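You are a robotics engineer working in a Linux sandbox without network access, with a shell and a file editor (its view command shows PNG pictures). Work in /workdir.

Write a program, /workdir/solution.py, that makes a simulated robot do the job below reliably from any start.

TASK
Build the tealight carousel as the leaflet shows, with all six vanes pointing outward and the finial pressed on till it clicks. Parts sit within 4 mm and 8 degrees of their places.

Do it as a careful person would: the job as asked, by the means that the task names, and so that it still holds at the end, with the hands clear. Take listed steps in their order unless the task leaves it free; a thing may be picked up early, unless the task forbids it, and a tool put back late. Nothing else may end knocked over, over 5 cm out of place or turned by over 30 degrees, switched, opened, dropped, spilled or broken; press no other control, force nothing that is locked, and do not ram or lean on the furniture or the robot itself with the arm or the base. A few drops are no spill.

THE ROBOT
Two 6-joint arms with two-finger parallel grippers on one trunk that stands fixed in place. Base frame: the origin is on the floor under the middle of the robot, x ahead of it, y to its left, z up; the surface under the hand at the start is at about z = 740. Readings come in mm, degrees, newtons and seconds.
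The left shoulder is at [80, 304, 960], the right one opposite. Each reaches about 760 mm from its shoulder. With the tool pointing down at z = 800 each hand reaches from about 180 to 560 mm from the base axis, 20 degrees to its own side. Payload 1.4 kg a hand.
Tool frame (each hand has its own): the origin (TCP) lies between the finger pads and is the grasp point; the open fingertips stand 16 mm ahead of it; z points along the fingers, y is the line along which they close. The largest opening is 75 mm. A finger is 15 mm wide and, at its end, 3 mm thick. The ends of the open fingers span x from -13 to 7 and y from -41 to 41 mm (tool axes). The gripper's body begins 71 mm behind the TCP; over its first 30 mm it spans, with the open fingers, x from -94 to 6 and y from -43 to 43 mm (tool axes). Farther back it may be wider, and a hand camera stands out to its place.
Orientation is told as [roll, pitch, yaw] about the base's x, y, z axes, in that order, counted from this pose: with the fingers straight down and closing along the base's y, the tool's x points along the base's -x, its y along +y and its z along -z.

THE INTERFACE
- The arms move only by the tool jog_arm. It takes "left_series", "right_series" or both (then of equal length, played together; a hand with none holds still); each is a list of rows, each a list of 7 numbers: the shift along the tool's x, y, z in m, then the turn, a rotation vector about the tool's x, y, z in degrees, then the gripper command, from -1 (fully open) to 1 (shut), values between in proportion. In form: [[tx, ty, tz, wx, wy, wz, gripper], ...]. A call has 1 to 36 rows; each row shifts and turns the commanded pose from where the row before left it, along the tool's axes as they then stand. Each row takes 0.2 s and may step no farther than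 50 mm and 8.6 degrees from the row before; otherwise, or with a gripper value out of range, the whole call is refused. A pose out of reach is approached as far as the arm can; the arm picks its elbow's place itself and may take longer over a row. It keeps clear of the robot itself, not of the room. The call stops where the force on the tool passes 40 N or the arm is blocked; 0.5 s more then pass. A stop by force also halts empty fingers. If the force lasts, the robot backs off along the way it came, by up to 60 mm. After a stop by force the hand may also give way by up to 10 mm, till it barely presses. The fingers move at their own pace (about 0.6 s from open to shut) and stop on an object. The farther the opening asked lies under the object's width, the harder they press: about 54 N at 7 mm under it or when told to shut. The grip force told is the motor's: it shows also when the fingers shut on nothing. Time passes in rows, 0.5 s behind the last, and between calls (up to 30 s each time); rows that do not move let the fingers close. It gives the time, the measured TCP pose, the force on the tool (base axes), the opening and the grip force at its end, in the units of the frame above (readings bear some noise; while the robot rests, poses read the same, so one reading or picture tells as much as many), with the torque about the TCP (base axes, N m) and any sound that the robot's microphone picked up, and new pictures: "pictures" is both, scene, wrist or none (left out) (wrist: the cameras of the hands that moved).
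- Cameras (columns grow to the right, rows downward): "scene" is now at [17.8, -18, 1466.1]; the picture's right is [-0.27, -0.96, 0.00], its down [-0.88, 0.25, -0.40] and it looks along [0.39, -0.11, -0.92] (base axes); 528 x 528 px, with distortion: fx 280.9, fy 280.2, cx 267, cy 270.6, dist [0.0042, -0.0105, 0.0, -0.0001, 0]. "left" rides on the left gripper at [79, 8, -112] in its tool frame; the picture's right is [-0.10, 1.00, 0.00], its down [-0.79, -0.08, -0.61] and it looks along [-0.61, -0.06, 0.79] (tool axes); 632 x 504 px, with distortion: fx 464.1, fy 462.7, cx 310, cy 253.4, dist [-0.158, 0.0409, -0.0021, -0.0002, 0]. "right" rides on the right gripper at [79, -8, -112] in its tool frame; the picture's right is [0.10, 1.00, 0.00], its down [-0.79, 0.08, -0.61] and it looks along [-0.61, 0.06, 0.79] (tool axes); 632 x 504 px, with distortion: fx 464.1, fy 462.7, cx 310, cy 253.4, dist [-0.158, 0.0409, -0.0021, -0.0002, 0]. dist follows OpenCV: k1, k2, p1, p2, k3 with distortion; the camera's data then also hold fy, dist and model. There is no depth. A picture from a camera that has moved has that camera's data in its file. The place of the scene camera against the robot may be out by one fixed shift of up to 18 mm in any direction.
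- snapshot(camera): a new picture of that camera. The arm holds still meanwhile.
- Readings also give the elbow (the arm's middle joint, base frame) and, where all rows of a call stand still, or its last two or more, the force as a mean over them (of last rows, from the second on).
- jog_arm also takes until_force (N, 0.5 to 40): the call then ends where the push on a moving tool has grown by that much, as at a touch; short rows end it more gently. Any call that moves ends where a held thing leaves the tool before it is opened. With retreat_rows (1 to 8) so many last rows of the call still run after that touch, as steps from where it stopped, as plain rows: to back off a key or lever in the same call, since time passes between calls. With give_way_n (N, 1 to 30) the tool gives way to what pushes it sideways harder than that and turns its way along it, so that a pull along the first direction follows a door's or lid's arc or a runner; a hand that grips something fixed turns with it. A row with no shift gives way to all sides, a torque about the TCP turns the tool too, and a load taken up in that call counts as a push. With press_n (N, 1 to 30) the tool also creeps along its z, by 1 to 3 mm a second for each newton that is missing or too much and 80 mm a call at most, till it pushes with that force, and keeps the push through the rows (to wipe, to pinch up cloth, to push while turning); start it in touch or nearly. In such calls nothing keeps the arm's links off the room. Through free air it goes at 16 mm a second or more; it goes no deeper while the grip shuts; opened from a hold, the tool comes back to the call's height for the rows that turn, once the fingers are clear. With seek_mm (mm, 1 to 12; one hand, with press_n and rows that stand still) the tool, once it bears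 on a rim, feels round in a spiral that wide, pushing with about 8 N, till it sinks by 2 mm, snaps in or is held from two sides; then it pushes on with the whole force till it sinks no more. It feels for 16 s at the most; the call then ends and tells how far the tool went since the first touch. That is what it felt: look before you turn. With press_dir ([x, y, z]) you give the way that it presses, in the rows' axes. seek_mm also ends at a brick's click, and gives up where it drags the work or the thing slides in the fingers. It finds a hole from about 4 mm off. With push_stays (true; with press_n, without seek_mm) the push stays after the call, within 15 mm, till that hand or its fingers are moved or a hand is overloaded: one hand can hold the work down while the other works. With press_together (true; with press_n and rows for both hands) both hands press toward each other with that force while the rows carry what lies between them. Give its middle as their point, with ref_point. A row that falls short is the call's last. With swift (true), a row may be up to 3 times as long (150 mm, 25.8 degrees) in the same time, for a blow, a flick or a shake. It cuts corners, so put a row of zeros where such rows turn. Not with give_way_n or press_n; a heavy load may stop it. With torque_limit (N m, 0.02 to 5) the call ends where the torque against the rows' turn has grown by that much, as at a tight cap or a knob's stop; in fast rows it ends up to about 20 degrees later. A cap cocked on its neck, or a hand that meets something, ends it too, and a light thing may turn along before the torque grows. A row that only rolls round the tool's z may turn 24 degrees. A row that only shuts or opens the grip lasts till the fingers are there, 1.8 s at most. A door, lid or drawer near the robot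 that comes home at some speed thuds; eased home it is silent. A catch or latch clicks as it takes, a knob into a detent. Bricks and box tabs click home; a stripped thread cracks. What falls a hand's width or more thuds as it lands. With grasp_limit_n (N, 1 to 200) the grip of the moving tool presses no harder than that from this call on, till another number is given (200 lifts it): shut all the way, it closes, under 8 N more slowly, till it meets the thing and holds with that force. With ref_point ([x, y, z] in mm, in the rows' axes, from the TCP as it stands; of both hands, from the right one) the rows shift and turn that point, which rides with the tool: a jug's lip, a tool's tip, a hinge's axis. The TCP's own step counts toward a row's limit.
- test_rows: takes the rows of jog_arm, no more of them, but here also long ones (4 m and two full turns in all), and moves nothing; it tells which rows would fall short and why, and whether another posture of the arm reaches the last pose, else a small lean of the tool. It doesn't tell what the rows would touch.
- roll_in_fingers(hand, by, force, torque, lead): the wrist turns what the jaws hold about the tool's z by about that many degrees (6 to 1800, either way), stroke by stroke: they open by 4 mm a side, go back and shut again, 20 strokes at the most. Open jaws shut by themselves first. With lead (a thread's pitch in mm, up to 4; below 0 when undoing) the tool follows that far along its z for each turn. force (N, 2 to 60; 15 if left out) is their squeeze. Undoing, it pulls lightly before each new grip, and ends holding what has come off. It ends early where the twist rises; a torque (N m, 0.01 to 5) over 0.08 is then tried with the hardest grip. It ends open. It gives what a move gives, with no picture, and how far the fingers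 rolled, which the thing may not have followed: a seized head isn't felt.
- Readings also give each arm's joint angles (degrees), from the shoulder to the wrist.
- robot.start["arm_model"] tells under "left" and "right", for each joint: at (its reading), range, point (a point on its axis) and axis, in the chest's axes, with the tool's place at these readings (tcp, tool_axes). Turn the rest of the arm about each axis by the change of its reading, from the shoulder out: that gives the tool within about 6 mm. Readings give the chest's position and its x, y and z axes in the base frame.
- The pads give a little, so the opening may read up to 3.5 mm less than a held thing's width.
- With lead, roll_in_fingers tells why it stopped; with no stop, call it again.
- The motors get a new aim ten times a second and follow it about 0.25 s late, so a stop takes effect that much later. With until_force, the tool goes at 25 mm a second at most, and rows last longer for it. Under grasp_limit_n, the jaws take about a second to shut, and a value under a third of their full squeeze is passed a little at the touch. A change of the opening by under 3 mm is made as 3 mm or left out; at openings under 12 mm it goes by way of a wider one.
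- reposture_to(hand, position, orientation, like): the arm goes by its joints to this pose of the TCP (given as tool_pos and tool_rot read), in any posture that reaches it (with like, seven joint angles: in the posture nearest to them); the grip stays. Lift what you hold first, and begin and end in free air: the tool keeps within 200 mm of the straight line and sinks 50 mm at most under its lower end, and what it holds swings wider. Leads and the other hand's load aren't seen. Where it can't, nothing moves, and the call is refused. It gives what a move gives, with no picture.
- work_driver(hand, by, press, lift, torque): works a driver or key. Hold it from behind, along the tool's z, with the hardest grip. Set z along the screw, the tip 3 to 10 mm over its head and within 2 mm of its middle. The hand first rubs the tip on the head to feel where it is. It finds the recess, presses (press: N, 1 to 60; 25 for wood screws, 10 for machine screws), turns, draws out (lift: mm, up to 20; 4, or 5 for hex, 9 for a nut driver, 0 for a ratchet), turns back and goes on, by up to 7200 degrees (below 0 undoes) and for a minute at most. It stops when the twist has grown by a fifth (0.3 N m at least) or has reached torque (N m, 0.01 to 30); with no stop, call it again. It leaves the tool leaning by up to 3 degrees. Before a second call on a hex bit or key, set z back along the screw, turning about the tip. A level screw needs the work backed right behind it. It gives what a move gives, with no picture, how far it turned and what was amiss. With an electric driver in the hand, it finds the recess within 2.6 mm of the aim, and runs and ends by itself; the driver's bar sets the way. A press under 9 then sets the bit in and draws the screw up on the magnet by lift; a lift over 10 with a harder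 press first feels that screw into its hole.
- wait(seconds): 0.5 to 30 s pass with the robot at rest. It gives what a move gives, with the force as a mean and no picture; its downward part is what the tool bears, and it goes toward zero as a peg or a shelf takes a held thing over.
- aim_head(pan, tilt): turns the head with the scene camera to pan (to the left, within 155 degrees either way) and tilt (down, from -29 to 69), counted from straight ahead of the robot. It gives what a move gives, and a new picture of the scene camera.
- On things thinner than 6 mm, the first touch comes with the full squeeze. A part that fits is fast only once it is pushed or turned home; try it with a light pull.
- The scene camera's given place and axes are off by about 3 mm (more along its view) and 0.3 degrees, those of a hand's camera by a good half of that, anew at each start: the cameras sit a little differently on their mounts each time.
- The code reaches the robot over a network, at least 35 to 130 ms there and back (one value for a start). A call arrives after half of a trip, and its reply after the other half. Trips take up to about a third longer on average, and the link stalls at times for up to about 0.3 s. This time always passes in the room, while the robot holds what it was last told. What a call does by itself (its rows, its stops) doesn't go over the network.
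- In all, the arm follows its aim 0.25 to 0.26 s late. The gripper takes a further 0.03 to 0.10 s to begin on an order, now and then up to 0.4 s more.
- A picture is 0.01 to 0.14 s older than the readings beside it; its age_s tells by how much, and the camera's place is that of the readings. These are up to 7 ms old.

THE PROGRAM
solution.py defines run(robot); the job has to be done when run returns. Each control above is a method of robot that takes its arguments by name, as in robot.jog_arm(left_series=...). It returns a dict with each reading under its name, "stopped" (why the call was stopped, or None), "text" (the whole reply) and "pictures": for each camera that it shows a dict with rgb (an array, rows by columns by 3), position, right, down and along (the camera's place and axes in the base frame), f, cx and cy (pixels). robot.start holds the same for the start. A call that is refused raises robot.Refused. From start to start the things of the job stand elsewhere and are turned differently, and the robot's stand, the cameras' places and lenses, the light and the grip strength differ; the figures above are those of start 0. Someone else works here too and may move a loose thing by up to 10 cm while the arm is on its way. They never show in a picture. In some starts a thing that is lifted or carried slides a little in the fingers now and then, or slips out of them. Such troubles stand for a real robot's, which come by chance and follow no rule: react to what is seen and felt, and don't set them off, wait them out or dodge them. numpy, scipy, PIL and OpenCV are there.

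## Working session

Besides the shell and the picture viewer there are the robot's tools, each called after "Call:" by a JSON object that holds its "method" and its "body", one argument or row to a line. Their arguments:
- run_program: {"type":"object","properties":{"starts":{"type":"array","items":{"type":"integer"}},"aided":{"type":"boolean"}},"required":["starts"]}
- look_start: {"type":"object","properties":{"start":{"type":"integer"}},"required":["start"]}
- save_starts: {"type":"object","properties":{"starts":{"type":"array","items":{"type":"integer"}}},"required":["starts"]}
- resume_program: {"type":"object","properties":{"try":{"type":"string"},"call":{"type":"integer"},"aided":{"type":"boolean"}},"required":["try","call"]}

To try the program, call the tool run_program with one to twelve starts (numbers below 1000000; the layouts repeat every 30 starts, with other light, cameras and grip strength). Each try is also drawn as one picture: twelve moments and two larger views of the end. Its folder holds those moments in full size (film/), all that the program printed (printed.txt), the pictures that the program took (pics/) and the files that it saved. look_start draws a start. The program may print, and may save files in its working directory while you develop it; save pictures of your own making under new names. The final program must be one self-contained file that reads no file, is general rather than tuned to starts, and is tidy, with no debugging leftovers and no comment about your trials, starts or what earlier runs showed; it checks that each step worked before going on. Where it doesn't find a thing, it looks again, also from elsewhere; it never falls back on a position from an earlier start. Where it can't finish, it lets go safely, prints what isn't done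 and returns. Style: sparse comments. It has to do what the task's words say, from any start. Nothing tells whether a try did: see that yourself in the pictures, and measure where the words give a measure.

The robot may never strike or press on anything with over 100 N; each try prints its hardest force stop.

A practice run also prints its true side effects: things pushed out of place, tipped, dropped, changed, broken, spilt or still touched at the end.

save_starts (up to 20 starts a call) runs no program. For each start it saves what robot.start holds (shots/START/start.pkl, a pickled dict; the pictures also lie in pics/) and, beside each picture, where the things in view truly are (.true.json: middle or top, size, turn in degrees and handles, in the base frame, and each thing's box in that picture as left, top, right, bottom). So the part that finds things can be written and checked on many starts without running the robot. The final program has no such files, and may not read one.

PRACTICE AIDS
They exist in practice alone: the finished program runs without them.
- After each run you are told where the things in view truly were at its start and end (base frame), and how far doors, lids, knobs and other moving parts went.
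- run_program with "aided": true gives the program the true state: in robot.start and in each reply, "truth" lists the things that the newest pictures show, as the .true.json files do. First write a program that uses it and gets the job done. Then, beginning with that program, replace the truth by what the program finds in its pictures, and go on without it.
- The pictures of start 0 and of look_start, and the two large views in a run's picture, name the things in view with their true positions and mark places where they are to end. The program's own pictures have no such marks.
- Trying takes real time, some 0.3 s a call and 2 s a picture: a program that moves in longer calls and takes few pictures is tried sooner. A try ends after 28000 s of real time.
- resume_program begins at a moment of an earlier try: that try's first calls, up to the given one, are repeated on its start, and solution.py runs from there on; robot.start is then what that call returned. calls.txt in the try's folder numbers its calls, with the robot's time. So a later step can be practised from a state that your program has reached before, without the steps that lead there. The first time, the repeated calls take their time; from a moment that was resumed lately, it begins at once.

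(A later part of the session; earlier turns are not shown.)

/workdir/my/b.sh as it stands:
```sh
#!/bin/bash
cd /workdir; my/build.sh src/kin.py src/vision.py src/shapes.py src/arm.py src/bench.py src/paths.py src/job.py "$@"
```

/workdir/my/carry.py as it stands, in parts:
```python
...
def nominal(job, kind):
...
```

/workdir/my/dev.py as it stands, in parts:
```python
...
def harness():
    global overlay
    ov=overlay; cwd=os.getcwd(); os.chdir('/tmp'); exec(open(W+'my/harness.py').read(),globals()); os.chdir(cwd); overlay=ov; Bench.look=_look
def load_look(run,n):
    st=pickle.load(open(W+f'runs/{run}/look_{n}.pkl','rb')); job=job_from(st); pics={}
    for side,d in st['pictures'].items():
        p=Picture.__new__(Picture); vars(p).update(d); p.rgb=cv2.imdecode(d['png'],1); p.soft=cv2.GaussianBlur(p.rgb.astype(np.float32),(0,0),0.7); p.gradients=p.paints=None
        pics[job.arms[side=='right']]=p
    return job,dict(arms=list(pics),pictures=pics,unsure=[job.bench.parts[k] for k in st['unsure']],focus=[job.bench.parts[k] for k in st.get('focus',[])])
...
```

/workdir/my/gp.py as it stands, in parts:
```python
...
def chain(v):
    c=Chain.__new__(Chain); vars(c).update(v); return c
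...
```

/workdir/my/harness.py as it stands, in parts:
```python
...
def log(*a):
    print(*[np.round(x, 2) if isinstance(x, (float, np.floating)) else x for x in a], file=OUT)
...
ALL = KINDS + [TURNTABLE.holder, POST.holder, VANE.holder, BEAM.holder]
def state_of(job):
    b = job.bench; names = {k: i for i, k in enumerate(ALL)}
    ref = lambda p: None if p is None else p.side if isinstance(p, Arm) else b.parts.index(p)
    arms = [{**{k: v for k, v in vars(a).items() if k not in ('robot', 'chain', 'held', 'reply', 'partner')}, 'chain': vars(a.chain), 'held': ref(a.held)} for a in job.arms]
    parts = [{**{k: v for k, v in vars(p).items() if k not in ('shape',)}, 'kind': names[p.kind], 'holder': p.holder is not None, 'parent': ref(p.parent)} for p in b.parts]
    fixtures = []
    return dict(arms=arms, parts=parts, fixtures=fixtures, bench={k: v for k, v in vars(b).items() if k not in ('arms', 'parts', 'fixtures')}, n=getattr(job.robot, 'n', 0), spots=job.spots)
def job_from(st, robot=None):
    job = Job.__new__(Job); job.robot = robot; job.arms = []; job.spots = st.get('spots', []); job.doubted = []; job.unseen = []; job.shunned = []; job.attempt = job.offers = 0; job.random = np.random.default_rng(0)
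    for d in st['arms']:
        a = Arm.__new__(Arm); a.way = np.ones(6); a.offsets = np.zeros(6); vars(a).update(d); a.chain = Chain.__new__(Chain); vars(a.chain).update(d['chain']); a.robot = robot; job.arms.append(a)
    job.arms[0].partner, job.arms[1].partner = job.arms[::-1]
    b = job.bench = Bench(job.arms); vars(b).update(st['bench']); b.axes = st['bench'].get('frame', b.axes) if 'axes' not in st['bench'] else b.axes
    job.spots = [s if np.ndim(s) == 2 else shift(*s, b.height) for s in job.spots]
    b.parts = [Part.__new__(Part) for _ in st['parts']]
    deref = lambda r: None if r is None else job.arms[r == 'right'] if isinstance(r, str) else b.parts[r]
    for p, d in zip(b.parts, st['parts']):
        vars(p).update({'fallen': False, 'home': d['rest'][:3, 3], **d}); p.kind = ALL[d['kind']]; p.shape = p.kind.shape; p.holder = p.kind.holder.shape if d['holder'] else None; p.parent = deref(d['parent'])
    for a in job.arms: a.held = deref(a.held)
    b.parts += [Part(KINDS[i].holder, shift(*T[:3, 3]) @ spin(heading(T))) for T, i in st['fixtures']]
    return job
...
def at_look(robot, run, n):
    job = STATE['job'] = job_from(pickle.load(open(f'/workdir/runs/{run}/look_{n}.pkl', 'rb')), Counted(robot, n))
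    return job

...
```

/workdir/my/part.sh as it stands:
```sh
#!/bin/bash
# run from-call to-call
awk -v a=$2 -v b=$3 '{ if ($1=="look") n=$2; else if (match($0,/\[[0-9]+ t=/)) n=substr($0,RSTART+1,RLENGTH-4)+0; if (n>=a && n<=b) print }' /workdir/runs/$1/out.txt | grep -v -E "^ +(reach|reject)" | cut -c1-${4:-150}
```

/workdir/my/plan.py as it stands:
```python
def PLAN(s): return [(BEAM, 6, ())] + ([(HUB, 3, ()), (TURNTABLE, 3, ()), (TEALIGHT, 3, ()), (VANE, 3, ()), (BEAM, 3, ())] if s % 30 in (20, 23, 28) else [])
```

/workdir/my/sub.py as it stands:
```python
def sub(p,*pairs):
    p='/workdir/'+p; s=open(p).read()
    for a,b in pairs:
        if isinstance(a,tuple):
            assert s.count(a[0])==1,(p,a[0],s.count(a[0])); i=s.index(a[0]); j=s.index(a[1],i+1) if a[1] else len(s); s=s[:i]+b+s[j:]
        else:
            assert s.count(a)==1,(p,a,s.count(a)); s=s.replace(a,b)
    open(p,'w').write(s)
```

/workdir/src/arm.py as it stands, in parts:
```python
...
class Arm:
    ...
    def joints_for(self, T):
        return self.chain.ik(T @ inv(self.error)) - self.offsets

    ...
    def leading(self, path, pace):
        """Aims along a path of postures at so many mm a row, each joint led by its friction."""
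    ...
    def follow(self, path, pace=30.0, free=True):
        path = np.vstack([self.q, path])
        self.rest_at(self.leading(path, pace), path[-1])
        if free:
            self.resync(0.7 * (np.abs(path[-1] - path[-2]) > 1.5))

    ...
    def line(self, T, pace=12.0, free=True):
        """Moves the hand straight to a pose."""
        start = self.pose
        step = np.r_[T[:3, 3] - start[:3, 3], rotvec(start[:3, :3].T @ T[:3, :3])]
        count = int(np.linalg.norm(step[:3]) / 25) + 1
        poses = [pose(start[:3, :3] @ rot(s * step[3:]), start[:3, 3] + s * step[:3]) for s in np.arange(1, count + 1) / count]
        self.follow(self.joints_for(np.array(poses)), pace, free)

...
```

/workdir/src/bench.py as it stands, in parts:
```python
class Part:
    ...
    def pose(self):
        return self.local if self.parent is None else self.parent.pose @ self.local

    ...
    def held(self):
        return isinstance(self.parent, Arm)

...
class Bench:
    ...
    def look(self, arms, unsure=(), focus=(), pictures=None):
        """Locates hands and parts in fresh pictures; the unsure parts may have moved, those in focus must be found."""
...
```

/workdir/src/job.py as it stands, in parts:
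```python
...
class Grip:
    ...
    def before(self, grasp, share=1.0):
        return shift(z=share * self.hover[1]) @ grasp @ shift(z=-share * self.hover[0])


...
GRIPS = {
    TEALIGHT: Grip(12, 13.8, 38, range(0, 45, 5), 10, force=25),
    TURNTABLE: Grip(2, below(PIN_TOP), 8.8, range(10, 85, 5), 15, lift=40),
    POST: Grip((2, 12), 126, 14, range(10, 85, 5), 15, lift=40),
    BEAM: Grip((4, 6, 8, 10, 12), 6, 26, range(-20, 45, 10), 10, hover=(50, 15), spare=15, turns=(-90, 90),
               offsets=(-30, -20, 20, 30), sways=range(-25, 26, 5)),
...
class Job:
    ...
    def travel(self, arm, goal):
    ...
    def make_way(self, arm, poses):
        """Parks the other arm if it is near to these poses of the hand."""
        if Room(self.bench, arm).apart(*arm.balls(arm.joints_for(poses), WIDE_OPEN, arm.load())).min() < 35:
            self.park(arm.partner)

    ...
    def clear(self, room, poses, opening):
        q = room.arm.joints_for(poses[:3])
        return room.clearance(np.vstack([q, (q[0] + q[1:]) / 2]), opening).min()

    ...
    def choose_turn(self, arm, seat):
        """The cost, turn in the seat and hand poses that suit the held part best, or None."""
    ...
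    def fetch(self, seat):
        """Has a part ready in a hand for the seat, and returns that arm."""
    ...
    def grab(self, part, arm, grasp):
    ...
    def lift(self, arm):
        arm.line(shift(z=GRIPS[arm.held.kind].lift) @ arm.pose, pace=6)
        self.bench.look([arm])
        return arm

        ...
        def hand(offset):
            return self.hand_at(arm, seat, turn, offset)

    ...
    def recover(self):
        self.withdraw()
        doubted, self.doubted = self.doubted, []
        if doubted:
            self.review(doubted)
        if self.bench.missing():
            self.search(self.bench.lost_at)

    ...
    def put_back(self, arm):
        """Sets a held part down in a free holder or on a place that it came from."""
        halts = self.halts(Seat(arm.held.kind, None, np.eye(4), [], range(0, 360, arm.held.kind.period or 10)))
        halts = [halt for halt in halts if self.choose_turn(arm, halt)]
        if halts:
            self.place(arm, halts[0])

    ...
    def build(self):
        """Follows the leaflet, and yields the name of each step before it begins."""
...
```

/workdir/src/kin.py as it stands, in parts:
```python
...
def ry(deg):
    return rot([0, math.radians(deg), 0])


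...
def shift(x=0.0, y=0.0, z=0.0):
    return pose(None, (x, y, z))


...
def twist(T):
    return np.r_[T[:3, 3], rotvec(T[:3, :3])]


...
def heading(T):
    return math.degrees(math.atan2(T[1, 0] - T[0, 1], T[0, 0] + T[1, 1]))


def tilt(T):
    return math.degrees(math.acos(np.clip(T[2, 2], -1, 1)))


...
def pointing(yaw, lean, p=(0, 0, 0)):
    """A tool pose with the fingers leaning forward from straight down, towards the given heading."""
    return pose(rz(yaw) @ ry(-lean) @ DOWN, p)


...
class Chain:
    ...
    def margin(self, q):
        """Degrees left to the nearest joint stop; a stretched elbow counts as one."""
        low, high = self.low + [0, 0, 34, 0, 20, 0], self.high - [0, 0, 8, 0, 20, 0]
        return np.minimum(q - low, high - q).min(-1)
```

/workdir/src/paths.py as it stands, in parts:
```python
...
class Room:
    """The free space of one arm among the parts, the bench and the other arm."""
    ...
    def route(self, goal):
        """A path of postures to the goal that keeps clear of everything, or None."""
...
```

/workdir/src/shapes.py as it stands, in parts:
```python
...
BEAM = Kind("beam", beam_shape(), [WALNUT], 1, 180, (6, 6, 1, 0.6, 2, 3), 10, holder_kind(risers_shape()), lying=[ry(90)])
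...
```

```bash
cd /workdir; cat > /tmp/t.py <<'E'
exec(open('/workdir/my/dev.py').read()); harness()
exec(open('/workdir/my/carry.py').read())
for run,n in (('027_start20',238),('030_start23',256),('030_start28',296),('030_start16',None),('030_start8',None),('031_start23',None)):
    if n is None:
        L=open(f'/workdir/runs/{run}/out.txt').read().split('GRASP beam')[1].split('opening')[1].split('\n')[1]; n=int(L.split()[1])
    job,k=load_look(run,n); job.bench.look(**k); arm=job.arms[1]
    seat=nominal(job,BEAM); _,turn,poses=job.choose_turn(arm,seat)
    path=Room(job.bench,arm).route(arm.joints_for(shift(z=4)@poses[1]))
    aims=arm.leading(np.vstack([arm.q,path]),30.)
    print(run,len(path),len(aims))
    for a in [arm.q]+aims[:12:2]:
        T=arm.hand(a)@arm.held.local; print('   ',T[:3,3].round(0),'tilt',round(tilt(T)),'yaw',round(heading(T)),a.round(0))
E
python3 /tmp/t.py
```

```text
027_start20 2 21
    [ 536. -435.  778.] tilt 1 yaw -180 [-27.  51.  75.  39.  82.  64.]
    [ 536. -434.  785.] tilt 1 yaw 180 [-26.  50.  75.  40.  83.  65.]
    [ 537. -421.  800.] tilt 1 yaw 180 [-25.  48.  76.  41.  83.  67.]
    [ 538. -395.  828.] tilt 2 yaw 179 [-22.  44.  77.  45.  83.  70.]
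    [ 533. -349.  876.] tilt 3 yaw 179 [-17.  37.  78.  50.  84.  75.]
    [ 513. -290.  934.] tilt 4 yaw 178 [-11.  27.  80.  58.  84.  83.]
    [ 479. -238.  987.] tilt 6 yaw 177 [-4. 18. 82. 66. 84. 90.]
030_start23 2 19
    [ 588. -463.  775.] tilt 1 yaw 179 [ -9.  51.  78.  31.  89. -98.]
    [ 595. -460.  789.] tilt 1 yaw 179 [ -9.  50.  77.  31.  88. -98.]
    [ 600. -445.  809.] tilt 2 yaw 180 [ -8.  48.  76.  34.  88. -96.]
    [ 602. -411.  848.] tilt 3 yaw -180 [ -4.  44.  73.  40.  88. -93.]
    [ 593. -354.  915.] tilt 5 yaw -178 [  2.  38.  69.  50.  88. -88.]
    [ 564. -295.  985.] tilt 7 yaw -177 [  9.  31.  64.  61.  88. -82.]
    [ 530. -257. 1034.] tilt 9 yaw -176 [ 14.  25.  60.  69.  88. -78.]Traceback (most recent call last):
  File "/tmp/t.py", line 9, in <module>
    aims=arm.leading(np.vstack([arm.q,path]),30.)
                     ~~~~~~~~~^^^^^^^^^^^^^^
    return _nx.concatenate(arrs, 0, dtype=dtype, casting=casting)
           ~~~~~~~~~~~~~~~^^^^^^^^^^^^^^^^^^^^^^^^^^^^^^^^^^^^^^^
ValueError: all the input array dimensions except for the concatenation axis must match exactly, but along dimension 1, the array at index 0 has size 6 and the array at index 1 has size 1
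```

```bash
cd /workdir; cat > my/slip.py <<'E'
def run(robot):
    s = int(os.getcwd().split('start')[-1].split('_')[0])
    job = at_look(robot, '030_start23', 256); arm = job.arms[1]; bench = job.bench
    bench.look([arm])
    for k in range(3):
        r = job.robot.wait(seconds=5); print(r['right_opening'], r['time'])
    seat = nominal(job, BEAM); _, turn, poses = job.choose_turn(arm, seat); job.make_way(arm, poses)
    here, there = arm.q.copy(), arm.joints_for(shift(z=4) @ poses[1])
    try:
        for k in range(4):
            job.travel(arm, there); bench.look([arm]); print(arm.opening, job.robot.t)
            job.travel(arm, here); bench.look([arm]); print(arm.opening, job.robot.t)
    except Trouble as t:
        print(t, job.robot.t)
E
my/b.sh my/harness.py my/plan.py my/carry.py my/slip.py
```

```text
(no output)
```

Call:
{"method": "resume_program", "body": {
  "try": "030_start23",
  "call": 256,
  "aided": true
}}

```text
start 23: the program ran to its end; ended at 702 s after 6 calls; force stops 0; side effects: none; picture: runs/032_start23/film.png
truly, at the start (base frame, mm): carousel base middle [469.0, -198.0, 763.0], turned -90.0 degrees; tree turntable middle [488.0, 132.0, 871.0], turned -90.0 degrees; tealight middle [329.0, -34.0, 757.0], turned -90.0 degrees; tealight middle [328.0, 38.0, 757.0], turned -90.0 degrees; tealight middle [401.0, -34.0, 757.0], turned -90.0 degrees; tealight middle [400.0, 38.0, 757.0], turned -90.0 degrees; turned post middle [333.0, 111.0, 836.0], turned -90.0 degrees; turned post middle [333.0, 171.0, 836.0], turned -90.0 degrees; top beam middle [595.0, -458.0, 765.0], turned -90.0 degrees; spoked hub middle [518.0, -3.0, 767.0], turned -80.0 degrees; fan vane middle [357.0, -379.0, 769.0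], turned 0.0 degrees; fan vane middle [357.0, -459.0, 769.0], turned 0.0 degrees; fan vane middle [357.0, -539.0, 769.0], turned 0.0 degrees; fan vane middle [482.0, -378.0, 769.0], turned 0.0 degrees; fan vane middle [482.0, -458.0, 769.0], turned 0.0 degrees; fan vane middle [482.0, -538.0, 769.0], turned 0.0 degrees
truly, at the end (base frame, mm): carousel base middle [469.0, -198.0, 763.0], turned -90.0 degrees; tree turntable middle [470.0, -199.0, 876.0], turned -89.0 degrees; tealight middle [402.0, -143.0, 779.0], turned -104.0 degrees; tealight middle [403.0, -255.0, 779.0], turned -100.0 degrees; tealight middle [534.0, -143.0, 779.0], turned -117.0 degrees; tealight middle [535.0, -255.0, 779.0], turned -126.0 degrees; turned post middle [469.0, -279.0, 841.0], turned -146.0 degrees; turned post middle [469.0, -118.0, 841.0], turned -125.0 degrees; top beam middle [618.0, -358.0, 760.0], turned -71.0 degrees; spoked hub middle [518.0, -3.0, 767.0], turned -80.0 degrees; fan vane middle [357.0, -459.0, 769.0], turned 0.0 degrees; fan vane middle [357.0, -539.0, 769.0], turned 0.0 degrees; fan vane middle [482.0, -378.0, 769.0], turned 0.0 degrees; fan vane middle [482.0, -458.0, 769.0], turned 0.0 degrees; fan vane middle [482.0, -538.0, 769.0], turned 0.0 degrees; finial middle [588.0, 72.0, 764.0], turned -90.0 degrees
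27.2 680.2
27.2 685.7
27.2 691.3
the right arm was stopped: stopped in row 9 (right hand): the held thing left the tool; the commanded pose is now the measured one 702.2
```

```bash
cd /workdir; cat > my/slip.py <<'E'
def run(robot):
    s = int(os.getcwd().split('start')[-1].split('_')[0])
    job = at_look(robot, '030_start23', 256); arm = job.arms[1]; bench = job.bench
    bench.look([arm])
    seat = nominal(job, BEAM); _, turn, poses = job.choose_turn(arm, seat); job.make_way(arm, poses)
    here, there = arm.q.copy(), arm.joints_for(shift(z=4) @ poses[1])
    path = Room(bench, arm).route(there)
    try:
        for q in np.linspace(here, path[0], 13)[1:]:
            arm.follow([q], pace=8); bench.look([arm]); print(arm.opening, arm.held.pose[:3, 3], arm.force, twist(arm.held.local) * [1,1,1,57,57,57])
    except Trouble as t:
        print(t, job.robot.t, arm.pose[:3, 3])
E
my/b.sh my/harness.py my/plan.py my/carry.py my/slip.py
```

```text
(no output)
```

Call:
{"method": "resume_program", "body": {
  "try": "030_start23",
  "call": 256,
  "aided": true
}}

```text
start 23: the program ran to its end; ended at 688 s after 5 calls; force stops 0; side effects: none; picture: runs/033_start23/film.png
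truly, at the start (base frame, mm): carousel base middle [469.0, -198.0, 763.0], turned -90.0 degrees; tree turntable middle [488.0, 132.0, 871.0], turned -90.0 degrees; tealight middle [329.0, -34.0, 757.0], turned -90.0 degrees; tealight middle [328.0, 38.0, 757.0], turned -90.0 degrees; tealight middle [401.0, -34.0, 757.0], turned -90.0 degrees; tealight middle [400.0, 38.0, 757.0], turned -90.0 degrees; turned post middle [333.0, 111.0, 836.0], turned -90.0 degrees; turned post middle [333.0, 171.0, 836.0], turned -90.0 degrees; top beam middle [595.0, -458.0, 765.0], turned -90.0 degrees; spoked hub middle [518.0, -3.0, 767.0], turned -80.0 degrees; fan vane middle [357.0, -379.0, 769.0], turned 0.0 degrees; fan vane middle [357.0, -459.0, 769.0], turned 0.0 degrees; fan vane middle [357.0, -539.0, 769.0], turned 0.0 degrees; fan vane middle [482.0, -378.0, 769.0], turned 0.0 degrees; fan vane middle [482.0, -458.0, 769.0], turned 0.0 degrees; fan vane middle [482.0, -538.0, 769.0], turned 0.0 degrees
truly, at the end (base frame, mm): carousel base middle [469.0, -198.0, 763.0], turned -90.0 degrees; tree turntable middle [470.0, -199.0, 876.0], turned -89.0 degrees; tealight middle [402.0, -143.0, 779.0], turned -104.0 degrees; tealight middle [403.0, -255.0, 779.0], turned -100.0 degrees; tealight middle [534.0, -143.0, 779.0], turned -117.0 degrees; tealight middle [535.0, -255.0, 779.0], turned -126.0 degrees; turned post middle [469.0, -279.0, 841.0], turned -146.0 degrees; turned post middle [469.0, -118.0, 841.0], turned -125.0 degrees; top beam middle [615.0, -399.0, 772.0], turned -80.0 degrees; spoked hub middle [518.0, -3.0, 767.0], turned -80.0 degrees; fan vane middle [357.0, -379.0, 769.0], turned 0.0 degrees; fan vane middle [357.0, -459.0, 769.0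], turned 0.0 degrees; fan vane middle [357.0, -539.0, 769.0], turned 0.0 degrees; fan vane middle [482.0, -378.0, 769.0], turned 0.0 degrees; fan vane middle [482.0, -458.0, 769.0], turned 0.0 degrees; fan vane middle [482.0, -538.0, 769.0], turned 0.0 degrees
27.2 [ 590.18 -444.28  793.48] [ 3.8 -0.3 -0.9] [ 30.28   2.24  15.44 115.47 115.8  -20.03]
the right arm was stopped: stopped in row 8 (right hand): the held thing left the tool; the commanded pose is now the measured one 687.7 [ 593.39 -394.02  836.  ]
```

```bash
cd /workdir; ls runs/030_start23 | grep state_ | sort -t_ -k2 -n | tr '\n' ' '; cat > my/slip.py <<'E'
def run(robot):
    job = at_look(robot, '030_start23', 256); arm = job.arms[1]; bench = job.bench
    bench.look([arm]); part = arm.held
    job.put_back(arm); print('put back', job.robot.t)
    grasp = shift(0, 20, 6) @ pointing(90, 0) @ shift(0.3 * 6, 0, -4)
    cands = [shift(0, o, 6) @ pointing(t, 0) @ shift(0.3 * 6, 0, -4) for o in (-30, 30) for t in (-90, 90)]
    grasp = max(cands, key=lambda g: arm.chain.margin(arm.joints_for(part.pose @ g)) - 0.1 * abs(arm.joints_for(part.pose @ g)[5] - arm.q[5]))
    job.lift(job.grab(part, arm, grasp))
    try:
        for k in range(8):
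            arm.line(shift(-8, 10, 15) @ arm.pose, pace=8); bench.look([arm]); print(arm.opening, arm.held.pose[:3, 3], arm.force, twist(arm.held.local) * [1,1,1,57,57,57])
    except Trouble as t:
        print(t, job.robot.t, arm.pose[:3, 3])
E
my/b.sh my/harness.py my/plan.py my/carry.py my/slip.py
```

```text
state_43.pkl state_76.pkl state_107.pkl state_138.pkl state_147.pkl state_180.pkl state_212.pkl state_244.pkl state_258.pkl state_273.pkl state_284.pkl state_321.pkl state_322.pkl 
```

Call:
{"method": "resume_program", "body": {
  "try": "030_start23",
  "call": 256,
  "aided": true
}}

```text
start 23: the program crashed; ended at 702 s after 18 calls; force stops 0; side effects: none; picture: runs/034_start23/film.png
truly, at the start (base frame, mm): carousel base middle [469.0, -198.0, 763.0], turned -90.0 degrees; tree turntable middle [488.0, 132.0, 871.0], turned -90.0 degrees; tealight middle [329.0, -34.0, 757.0], turned -90.0 degrees; tealight middle [328.0, 38.0, 757.0], turned -90.0 degrees; tealight middle [401.0, -34.0, 757.0], turned -90.0 degrees; tealight middle [400.0, 38.0, 757.0], turned -90.0 degrees; turned post middle [333.0, 111.0, 836.0], turned -90.0 degrees; turned post middle [333.0, 171.0, 836.0], turned -90.0 degrees; top beam middle [595.0, -458.0, 765.0], turned -90.0 degrees; spoked hub middle [518.0, -3.0, 767.0], turned -80.0 degrees; fan vane middle [357.0, -379.0, 769.0], turned 0.0 degrees; fan vane middle [357.0, -459.0, 769.0], turned 0.0 degrees; fan vane middle [357.0, -539.0, 769.0], turned 0.0 degrees; fan vane middle [482.0, -378.0, 769.0], turned 0.0 degrees; fan vane middle [482.0, -458.0, 769.0], turned 0.0 degrees; fan vane middle [482.0, -538.0, 769.0], turned 0.0 degrees
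truly, at the end (base frame, mm): carousel base middle [469.0, -198.0, 763.0], turned -90.0 degrees; tree turntable middle [470.0, -199.0, 876.0], turned -89.0 degrees; tealight middle [402.0, -143.0, 779.0], turned -104.0 degrees; tealight middle [403.0, -255.0, 779.0], turned -100.0 degrees; tealight middle [534.0, -143.0, 779.0], turned -117.0 degrees; tealight middle [535.0, -255.0, 779.0], turned -126.0 degrees; turned post middle [469.0, -279.0, 841.0], turned -146.0 degrees; turned post middle [469.0, -118.0, 841.0], turned -125.0 degrees; top beam middle [596.0, -457.0, 765.0], turned -89.0 degrees; spoked hub middle [518.0, -3.0, 767.0], turned -80.0 degrees; fan vane middle [357.0, -379.0, 769.0], turned 0.0 degrees; fan vane middle [357.0, -459.0, 769.0], turned 0.0 degrees; fan vane middle [357.0, -539.0, 769.0], turned 0.0 degrees; fan vane middle [482.0, -378.0, 769.0], turned 0.0 degrees; fan vane middle [482.0, -458.0, 769.0], turned 0.0 degrees; fan vane middle [482.0, -538.0, 769.0], turned 0.0 degrees
put back 691.7
Traceback (most recent call last):
  File "solution.py", line 2280, in run
    job.lift(job.grab(part, arm, grasp))
             ~~~~~~~~^^^^^^^^^^^^^^^^^^
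  File "solution.py", line 1780, in grab
    free = arm.reach(part.pose @ grasp, grip.before(part.pose @ grasp, 0.35), 1.6)
  File "solution.py", line 927, in reach
    self.approach(T, back, point, attempt > 0)
    ~~~~~~~~~~~~~^^^^^^^^^^^^^^^^^^^^^^^^^^^^^
  File "solution.py", line 911, in approach
    raise Trouble(f"the {self.side} arm can't reach so far")
<run_path>.Trouble: the right arm can't reach so far
```

```bash
cd /workdir; cat > my/slip.py <<'E'
def run(robot):
    job = at_look(robot, '030_start23', 256); arm = job.arms[1]; bench = job.bench
    bench.look([arm]); part = arm.held
    job.put_back(arm); print('put back', job.robot.t)
    G = GRIPS[BEAM]; room = Room(bench, arm, [part], alone=True)
    picks = np.array([part.pose @ G.poses, shift(z=30) @ part.pose @ G.poses, G.before(part.pose @ G.poses)])
    m = arm.chain.margin(arm.joints_for(picks)).reshape(3, -1).min(0)
    ok = [k for k in np.argsort(G.costs + 30 * np.abs(G.poses[:, 2, 1])) if m[k] > 1]
    k = next(k for k in ok if job.clear(room, picks[:, k], G.opening) > 0); print(G.poses[k], m[k])
    job.lift(job.grab(part, arm, G.poses[k]))
    try:
        for k in range(8):
            arm.line(shift(-8, 10, 15) @ arm.pose, pace=8); bench.look([arm]); print(arm.opening, arm.held.pose[:3, 3], arm.force, twist(arm.held.local) * [1,1,1,57,57,57])
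    except Trouble as t:
        print(t, job.robot.t, arm.pose[:3, 3])
E
my/b.sh my/harness.py my/plan.py my/carry.py my/slip.py
```

```text
(no output)
```

Call:
{"method": "resume_program", "body": {
  "try": "030_start23",
  "call": 256,
  "aided": true
}}

```text
start 23: the program ran to its end; ended at 766 s after 47 calls; force stops 0; side effects: carousel yoke is still touched; picture: runs/035_start23/film.png
truly, at the start (base frame, mm): carousel base middle [469.0, -198.0, 763.0], turned -90.0 degrees; tree turntable middle [488.0, 132.0, 871.0], turned -90.0 degrees; tealight middle [329.0, -34.0, 757.0], turned -90.0 degrees; tealight middle [328.0, 38.0, 757.0], turned -90.0 degrees; tealight middle [401.0, -34.0, 757.0], turned -90.0 degrees; tealight middle [400.0, 38.0, 757.0], turned -90.0 degrees; turned post middle [333.0, 111.0, 836.0], turned -90.0 degrees; turned post middle [333.0, 171.0, 836.0], turned -90.0 degrees; top beam middle [595.0, -458.0, 765.0], turned -90.0 degrees; spoked hub middle [518.0, -3.0, 767.0], turned -80.0 degrees; fan vane middle [357.0, -379.0, 769.0], turned 0.0 degrees; fan vane middle [357.0, -459.0, 769.0], turned 0.0 degrees; fan vane middle [357.0, -539.0, 769.0], turned 0.0 degrees; fan vane middle [482.0, -378.0, 769.0], turned 0.0 degrees; fan vane middle [482.0, -458.0, 769.0], turned 0.0 degrees; fan vane middle [482.0, -538.0, 769.0], turned 0.0 degrees
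truly, at the end (base frame, mm): carousel base middle [469.0, -198.0, 763.0], turned -90.0 degrees; tree turntable middle [470.0, -199.0, 876.0], turned -89.0 degrees; tealight middle [402.0, -143.0, 779.0], turned -104.0 degrees; tealight middle [403.0, -255.0, 779.0], turned -100.0 degrees; tealight middle [534.0, -143.0, 779.0], turned -117.0 degrees; tealight middle [535.0, -255.0, 779.0], turned -126.0 degrees; turned post middle [469.0, -279.0, 841.0], turned -146.0 degrees; turned post middle [469.0, -118.0, 841.0], turned -125.0 degrees; top beam middle [534.0, -374.0, 883.0], turned -90.0 degrees; spoked hub middle [518.0, -3.0, 767.0], turned -80.0 degrees; fan vane middle [357.0, -379.0, 769.0], turned 0.0 degrees; fan vane middle [357.0, -459.0, 769.0], turned 0.0 degrees; fan vane middle [357.0, -539.0, 769.0], turned 0.0 degrees; fan vane middle [482.0, -378.0, 769.0], turned 0.0 degrees; fan vane middle [482.0, -458.0, 769.0], turned 0.0 degrees; fan vane middle [482.0, -538.0, 769.0], turned 0.0 degrees
put back 692.0
[[  0.02   1.    -0.09   0.37]
 [  0.98   0.     0.17 -18.92]
 [  0.17  -0.09  -0.98  10.24]
 [  0.     0.     0.     1.  ]] 3.714639723827844
25.3 [ 583.13 -455.62  770.84] [ 3.7  0.  -1.6] [ 17.71   0.71  13.92 119.05 118.39   5.91]
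25.3 [ 576.54 -445.39  782.58] [-1.9 -0.1 -1.6] [ 17.65   0.77  14.1  118.88 118.35   6.18]
25.3 [ 569.83 -433.45  798.25] [ 2.8 -0.6 -1.6] [ 17.83   0.58  13.14 119.59 118.67   5.04]
25.3 [ 564.24 -424.24  814.43] [ 4.9 -0.5 -0.4] [ 17.8    0.56  13.55 119.36 118.36   5.52]
25.3 [ 556.23 -412.08  827.74] [ 7.9 -0.8 -1.1] [ 17.83   0.57  13.44 119.49 118.53   5.23]
25.3 [ 547.94 -400.64  843.93] [6.6 0.4 0.2] [ 17.82   0.57  13.31 119.46 118.54   5.25]
25.3 [ 540.48 -391.17  860.04] [6.6 0.1 0.2] [ 17.86   0.57  13.21 119.61 118.64   5.02]
25.3 [ 531.73 -379.55  875.88] [-2.5 -0.8 -2.1] [ 17.86   0.57  13.19 119.65 118.67   4.95]
```

```bash
cd /workdir; cat > my/slip.py <<'E'
def run(robot):
    job = at_look(robot, '030_start23', 256); arm = job.arms[1]; bench = job.bench
    bench.look([arm]); part = arm.held
    job.put_back(arm); print('put back', job.robot.t)
    job.fetch(nominal(job, BEAM))
    try:
        for k in range(8):
            arm.line(shift(-8, 10, 15) @ arm.pose, pace=8); bench.look([arm]); print(arm.opening, arm.held.pose[:3, 3], arm.force, twist(arm.held.local) * [1,1,1,57,57,57])
    except Trouble as t:
        print(t, job.robot.t, arm.pose[:3, 3])
E
my/b.sh my/harness.py my/plan.py my/carry.py my/slip.py
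```

```text
(no output)
```

Call:
{"method": "resume_program", "body": {
  "try": "030_start23",
  "call": 256,
  "aided": true
}}

```text
start 23: the program ran to its end; ended at 727 s after 39 calls; force stops 0; side effects: carousel yoke is still touched; picture: runs/036_start23/film.png
truly, at the start (base frame, mm): carousel base middle [469.0, -198.0, 763.0], turned -90.0 degrees; tree turntable middle [488.0, 132.0, 871.0], turned -90.0 degrees; tealight middle [329.0, -34.0, 757.0], turned -90.0 degrees; tealight middle [328.0, 38.0, 757.0], turned -90.0 degrees; tealight middle [401.0, -34.0, 757.0], turned -90.0 degrees; tealight middle [400.0, 38.0, 757.0], turned -90.0 degrees; turned post middle [333.0, 111.0, 836.0], turned -90.0 degrees; turned post middle [333.0, 171.0, 836.0], turned -90.0 degrees; top beam middle [595.0, -458.0, 765.0], turned -90.0 degrees; spoked hub middle [518.0, -3.0, 767.0], turned -80.0 degrees; fan vane middle [357.0, -379.0, 769.0], turned 0.0 degrees; fan vane middle [357.0, -459.0, 769.0], turned 0.0 degrees; fan vane middle [357.0, -539.0, 769.0], turned 0.0 degrees; fan vane middle [482.0, -378.0, 769.0], turned 0.0 degrees; fan vane middle [482.0, -458.0, 769.0], turned 0.0 degrees; fan vane middle [482.0, -538.0, 769.0], turned 0.0 degrees
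truly, at the end (base frame, mm): carousel base middle [469.0, -198.0, 763.0], turned -90.0 degrees; tree turntable middle [470.0, -199.0, 876.0], turned -89.0 degrees; tealight middle [402.0, -143.0, 779.0], turned -104.0 degrees; tealight middle [403.0, -255.0, 779.0], turned -100.0 degrees; tealight middle [534.0, -143.0, 779.0], turned -117.0 degrees; tealight middle [535.0, -255.0, 779.0], turned -126.0 degrees; turned post middle [470.0, -279.0, 841.0], turned -145.0 degrees; turned post middle [469.0, -118.0, 841.0], turned -125.0 degrees; top beam middle [515.0, -371.0, 892.0], turned -88.0 degrees; spoked hub middle [518.0, -3.0, 767.0], turned -80.0 degrees; fan vane middle [357.0, -379.0, 769.0], turned 0.0 degrees; fan vane middle [357.0, -459.0, 769.0], turned 0.0 degrees; fan vane middle [357.0, -539.0, 769.0], turned 0.0 degrees; fan vane middle [482.0, -378.0, 769.0], turned 0.0 degrees; fan vane middle [482.0, -458.0, 769.0], turned 0.0 degrees; fan vane middle [482.0, -538.0, 769.0], turned 0.0 degrees
put back 691.9
27.2 [ 576.36 -452.72  782.57] [ 3.1 -1.  -1.5] [ 29.87   2.09  14.57 116.06 116.35 -20.55]
27.2 [ 568.91 -441.72  798.09] [ 3.4  0.1 -1.4] [ 29.89   2.1   14.64 116.02 116.25 -20.56]
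27.2 [ 559.44 -432.75  812.08] [ 1.9 -1.4 -1.2] [ 29.85   2.1   14.6  116.02 116.22 -20.63]
27.2 [ 548.87 -420.78  825.02] [ 2.7 -0.2 -0.6] [ 29.86   2.09  14.65 116.05 116.28 -20.56]
27.2 [ 538.64 -409.71  840.74] [ 2.3  0.1 -1. ] [ 29.85   2.09  14.68 116.01 116.27 -20.54]
27.2 [ 530.18 -398.66  856.49] [-1.7 -0.4 -1.9] [ 29.84   2.09  14.66 115.96 116.12 -20.49]
27.2 [ 521.71 -386.43  870.84] [ 0.3 -0.5 -1.3] [ 29.85   2.08  14.68 116.06 116.21 -20.57]
27.2 [ 513.33 -375.25  884.84] [ 4.5 -0.1  0.4] [ 29.86   2.07  14.64 116.05 116.13 -20.52]
```

```bash
cd /workdir; cat > my/slip.py <<'E'
def run(robot):
    job = at_look(robot, '030_start23', 256); arm = job.arms[1]; bench = job.bench
    bench.look([arm]); part = arm.held
    try:
        for k in range(16):
            arm.line(shift(-3, 0, 6) @ arm.pose, pace=8); bench.look([arm]); print(arm.opening, arm.held.pose[:3, 3], arm.force, twist(arm.held.local) * [1,1,1,57,57,57])
    except Trouble as t:
        print(t, job.robot.t, arm.pose[:3, 3])
        job.recover()
    for step in job.build():
        log('STEP', step, job.robot.n)
        if step == 'hub': break
E
my/b.sh my/harness.py my/plan.py my/carry.py my/slip.py
```

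```text
(no output)
```

Call:
{"method": "resume_program", "body": {
  "try": "030_start23",
  "call": 256,
  "aided": true
}}

```text
start 23: the program crashed; ended at 701 s after 24 calls; force stops 0; side effects: none; picture: runs/037_start23/film.png
truly, at the start (base frame, mm): carousel base middle [469.0, -198.0, 763.0], turned -90.0 degrees; tree turntable middle [488.0, 132.0, 871.0], turned -90.0 degrees; tealight middle [329.0, -34.0, 757.0], turned -90.0 degrees; tealight middle [328.0, 38.0, 757.0], turned -90.0 degrees; tealight middle [401.0, -34.0, 757.0], turned -90.0 degrees; tealight middle [400.0, 38.0, 757.0], turned -90.0 degrees; turned post middle [333.0, 111.0, 836.0], turned -90.0 degrees; turned post middle [333.0, 171.0, 836.0], turned -90.0 degrees; top beam middle [595.0, -458.0, 765.0], turned -90.0 degrees; spoked hub middle [518.0, -3.0, 767.0], turned -80.0 degrees; fan vane middle [357.0, -379.0, 769.0], turned 0.0 degrees; fan vane middle [357.0, -459.0, 769.0], turned 0.0 degrees; fan vane middle [357.0, -539.0, 769.0], turned 0.0 degrees; fan vane middle [482.0, -378.0, 769.0], turned 0.0 degrees; fan vane middle [482.0, -458.0, 769.0], turned 0.0 degrees; fan vane middle [482.0, -538.0, 769.0], turned 0.0 degrees
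truly, at the end (base frame, mm): carousel base middle [469.0, -198.0, 763.0], turned -90.0 degrees; tree turntable middle [470.0, -199.0, 876.0], turned -89.0 degrees; tealight middle [402.0, -143.0, 779.0], turned -104.0 degrees; tealight middle [403.0, -255.0, 779.0], turned -100.0 degrees; tealight middle [534.0, -143.0, 779.0], turned -117.0 degrees; tealight middle [535.0, -255.0, 779.0], turned -126.0 degrees; turned post middle [469.0, -279.0, 841.0], turned -146.0 degrees; turned post middle [469.0, -118.0, 841.0], turned -125.0 degrees; top beam middle [546.0, -442.0, 755.0], turned -87.0 degrees; spoked hub middle [518.0, -3.0, 767.0], turned -80.0 degrees; fan vane middle [357.0, -379.0, 769.0], turned 0.0 degrees; fan vane middle [357.0, -459.0, 769.0], turned 0.0 degrees; fan vane middle [357.0, -539.0, 769.0], turned 0.0 degrees; fan vane middle [482.0, -378.0, 769.0], turned 0.0 degrees; fan vane middle [482.0, -458.0, 769.0], turned 0.0 degrees; fan vane middle [482.0, -538.0, 769.0], turned 0.0 degrees
27   2.25  15.39 115.4  115.73 -20.02]
27.2 [ 548.04 -456.88  788.22] [ 0.2 -0.5 -0.9] [ 30.28   2.25  15.38 115.37 115.69 -20.01]
27.2 [ 543.54 -456.17  790.13] [-1.3  0.7 -1.7] [ 30.29   2.24  15.35 115.38 115.68 -19.98]
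the right arm was stopped: stopped in row 5 (right hand): the held thing left the tool; the commanded pose is now the measured one 692.8 [ 537.62 -425.35  809.99]
Traceback (most recent call last):
  File "solution.py", line 2278, in run
    arm.line(shift(-3, 0, 6) @ arm.pose, pace=8); bench.look([arm]); print(arm.opening, arm.held.pose[:3, 3], arm.force, twist(arm.held.local) * [1,1,1,57,57,57])
    ~~~~~~~~^^^^^^^^^^^^^^^^^^^^^^^^^^^^^^^^^^^^
  File "solution.py", line 905, in line
    self.follow(self.joints_for(np.array(poses)), pace, free)
    ~~~~~~~~~~~^^^^^^^^^^^^^^^^^^^^^^^^^^^^^^^^^^^^^^^^^^^^^^
  File "solution.py", line 889, in follow
    self.rest_at(self.leading(path, pace), path[-1])
    ~~~~~~~~~~~~^^^^^^^^^^^^^^^^^^^^^^^^^^^^^^^^^^^^
  File "solution.py", line 885, in rest_at
    self.send(aims + [aims[-1], goal + lead(0)])
    ~~~~~~~~~^^^^^^^^^^^^^^^^^^^^^^^^^^^^^^^^^^^
  File "solution.py", line 862, in send
    raise Trouble(f"the {self.side} arm was stopped: {reply['stopped'] or 'out of reach'}")
<run_path>.Trouble: the right arm was stopped: stopped in row 5 (right hand): the held thing left the tool; the commanded pose is now the measured one

During handling of the above exception, another exception occurred:

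Traceback (most recent call last):
  File "solution.py", line 2281, in run
    job.recover()
    ~~~~~~~~~~~^^
  File "solution.py", line 2000, in recover
    self.search(self.bench.lost_at)
    ~~~~~~~~~~~^^^^^^^^^^^^^^^^^^^^
  File "solution.py", line 1640, in search
    self.glance(arm, goal)
    ~~~~~~~~~~~^^^^^^^^^^^
  File "solution.py", line 1627, in glance
    self.scan(arm, goal)
    ~~~~~~~~~^^^^^^^^^^^
  File "solution.py", line 1595, in scan
    fit = bench.look([arm], focus=doubtful)
  File "solution.py", line 2193, in traced_look
    if STATE.get('keep', True): pickle.dump(st, open(f'look_{n}.pkl', 'wb'))
                                ~~~~~~~~~~~^^^^^^^^^^^^^^^^^^^^^^^^^^^^^^^^^
_pickle.PicklingError: Can't pickle <class '<run_path>.Kind'>: import of module '<run_path>' failed
```

```bash
cd /workdir; cat > /tmp/e.py <<'E'
exec(open('/workdir/my/sub.py').read())
sub('my/harness.py',("bench={k: v for k, v in vars(b).items() if k not in ('arms', 'parts', 'fixtures')}","bench={k: [names[x] for x in v] if k == 'dropped' else v for k, v in vars(b).items() if k not in ('arms', 'parts', 'fixtures')}"),
("vars(b).update(st['bench']);","vars(b).update(st['bench']); b.dropped = {ALL[k] for k in st['bench'].get('dropped', ())};"))
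E
python3 /tmp/e.py; cat > /tmp/t.py <<'E'
exec(open('/workdir/my/dev.py').read()); harness()
job,k=load_look('030_start23',256); arm=job.arms[1]; print(job.bench.height, arm.offsets, arm.chain.low, arm.chain.high, job.bench.extent)
for y in (-450,-350):
  for x in (580,600,620,640,660,680):
    out=[]
    for sway in (0,5,10,15,20,25):
        best=-99
        for lean in (-10,0,10,20):
          for turn in (-90,90):
            T=shift(x,y,job.bench.height+6)@pose(ry(-sway))@pointing(turn,lean)@shift(0,0,-13)
            q=arm.joints_for(np.array([T,shift(z=30)@T,shift(z=15)@T@shift(z=-50)])); m=arm.chain.margin(q).min()
            if m>best: best=m; bq=q
        out.append(best)
    print(y,x,np.round(out), bq[0].round())
E
python3 /tmp/t.py; sed -n 60,154p src/kin.py | grep -n "def margin" -A8
```

```text
748.6376440487694 [-1.04  0.24 -0.5   1.31 -1.67 -1.38] [-100.  -88.    2.  -88.    2. -118.] [100. 118. 175.  88. 178. 118.] (array([ 311.8 , -563.25,  748.57]), array([609.03, 178.11, 983.72]))
-450 580 [-5. 18. 25. 36. 41. 45.] [-19.  51.  85.  16.  93.  73.]
-450 600 [-22.   2.  19.  26.  37.  40.] [-18.  55.  78.  20.  93.  74.]
-450 620 [-22. -22.   4.  20.  27.  37.] [-14.  57.  75.  19. 105.  77.]
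-450 640 [-22. -22. -22.   5.  21.  28.] [-14.  61.  65.  23. 105.  78.]
-450 660 [-22. -22. -22. -22.   6.  21.] [ -7.  67.  58.  28.  98. -96.]
-450 680 [-22. -22. -22. -22. -22.   6.] [ -7.  74.  44.  35.  98. -96.]
-350 580 [-4. 19. 32. 36. 40. 41.] [-15.  53.  85.  20.  75.  77.]
-350 600 [-22.   3.  22.  32.  37.  41.] [-14.  57.  77.  23.  76.  77.]
-350 620 [-22. -22.   8.  23.  32.  37.] [-10.  57.  75.  23.  87.  81.]
-350 640 [-22. -22. -22.  10.  24.  32.] [-6. 59. 70. 24. 98. 85.]
-350 660 [-22. -22. -22. -22.  11.  25.] [  1.  63.  62.  28.  92. -89.]
-350 680 [-22. -22. -22. -22. -14.  12.] [  1.  70.  50.  34.  92. -89.]
92:    def margin(self, q):
93-        """Degrees left to the nearest joint stop; a stretched elbow counts as one."""
94-        low, high = self.low + [0, 0, 34, 0, 20, 0], self.high - [0, 0, 8, 0, 20, 0]
95-        return np.minimum(q - low, high - q).min(-1)
```

```bash
cd /workdir; sed -n 60,92p src/kin.py; my/part.sh 031_start50 40 80 170 | grep -v "held 0.7" 
```

```text
def apply(T, pts):
    return np.asarray(pts, float) @ T[:3, :3].T + T[:3, 3]


def twist(T):
    return np.r_[T[:3, 3], rotvec(T[:3, :3])]


def nudged(T, delta):
    return T @ pose(rot(delta[3:]), delta[:3])


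def heading(T):
    return math.degrees(math.atan2(T[1, 0] - T[0, 1], T[0, 0] + T[1, 1]))


def tilt(T):
    return math.degrees(math.acos(np.clip(T[2, 2], -1, 1)))


def wrap(deg, period=360):
    return (deg + period / 2) % period - period / 2


def pointing(yaw, lean, p=(0, 0, 0)):
    """A tool pose with the fingers leaning forward from straight down, towards the given heading."""
    return pose(rz(yaw) @ ry(-lean) @ DOWN, p)


def trunk_gap(points):
    return np.hypot(np.maximum(points[..., 0] - 152, 0), np.maximum(points[..., 2] - 835, 0))
  look 40 r 185/191 d=7.3mm,0.7° held 0.83/130 [-0.6  0.6 -1.6  3.9  3.5  0.3] 3.1s
  look 44 r 182/195 d=9.6mm,1.0° held 0.85/130 [-0.3  0.  -1.1  0.4  1.4 -0.1] 0.3s
 TROUBLE the right arm finds no way [47 t=132]
  text 75 left hand out of reach, approached as far as the arm can: row 2 (row 2: the arm would meet the other arm; short by 13.0 mm and 1.0 degrees)
 TROUBLE the left arm was stopped: out of reach [75 t=182]
```

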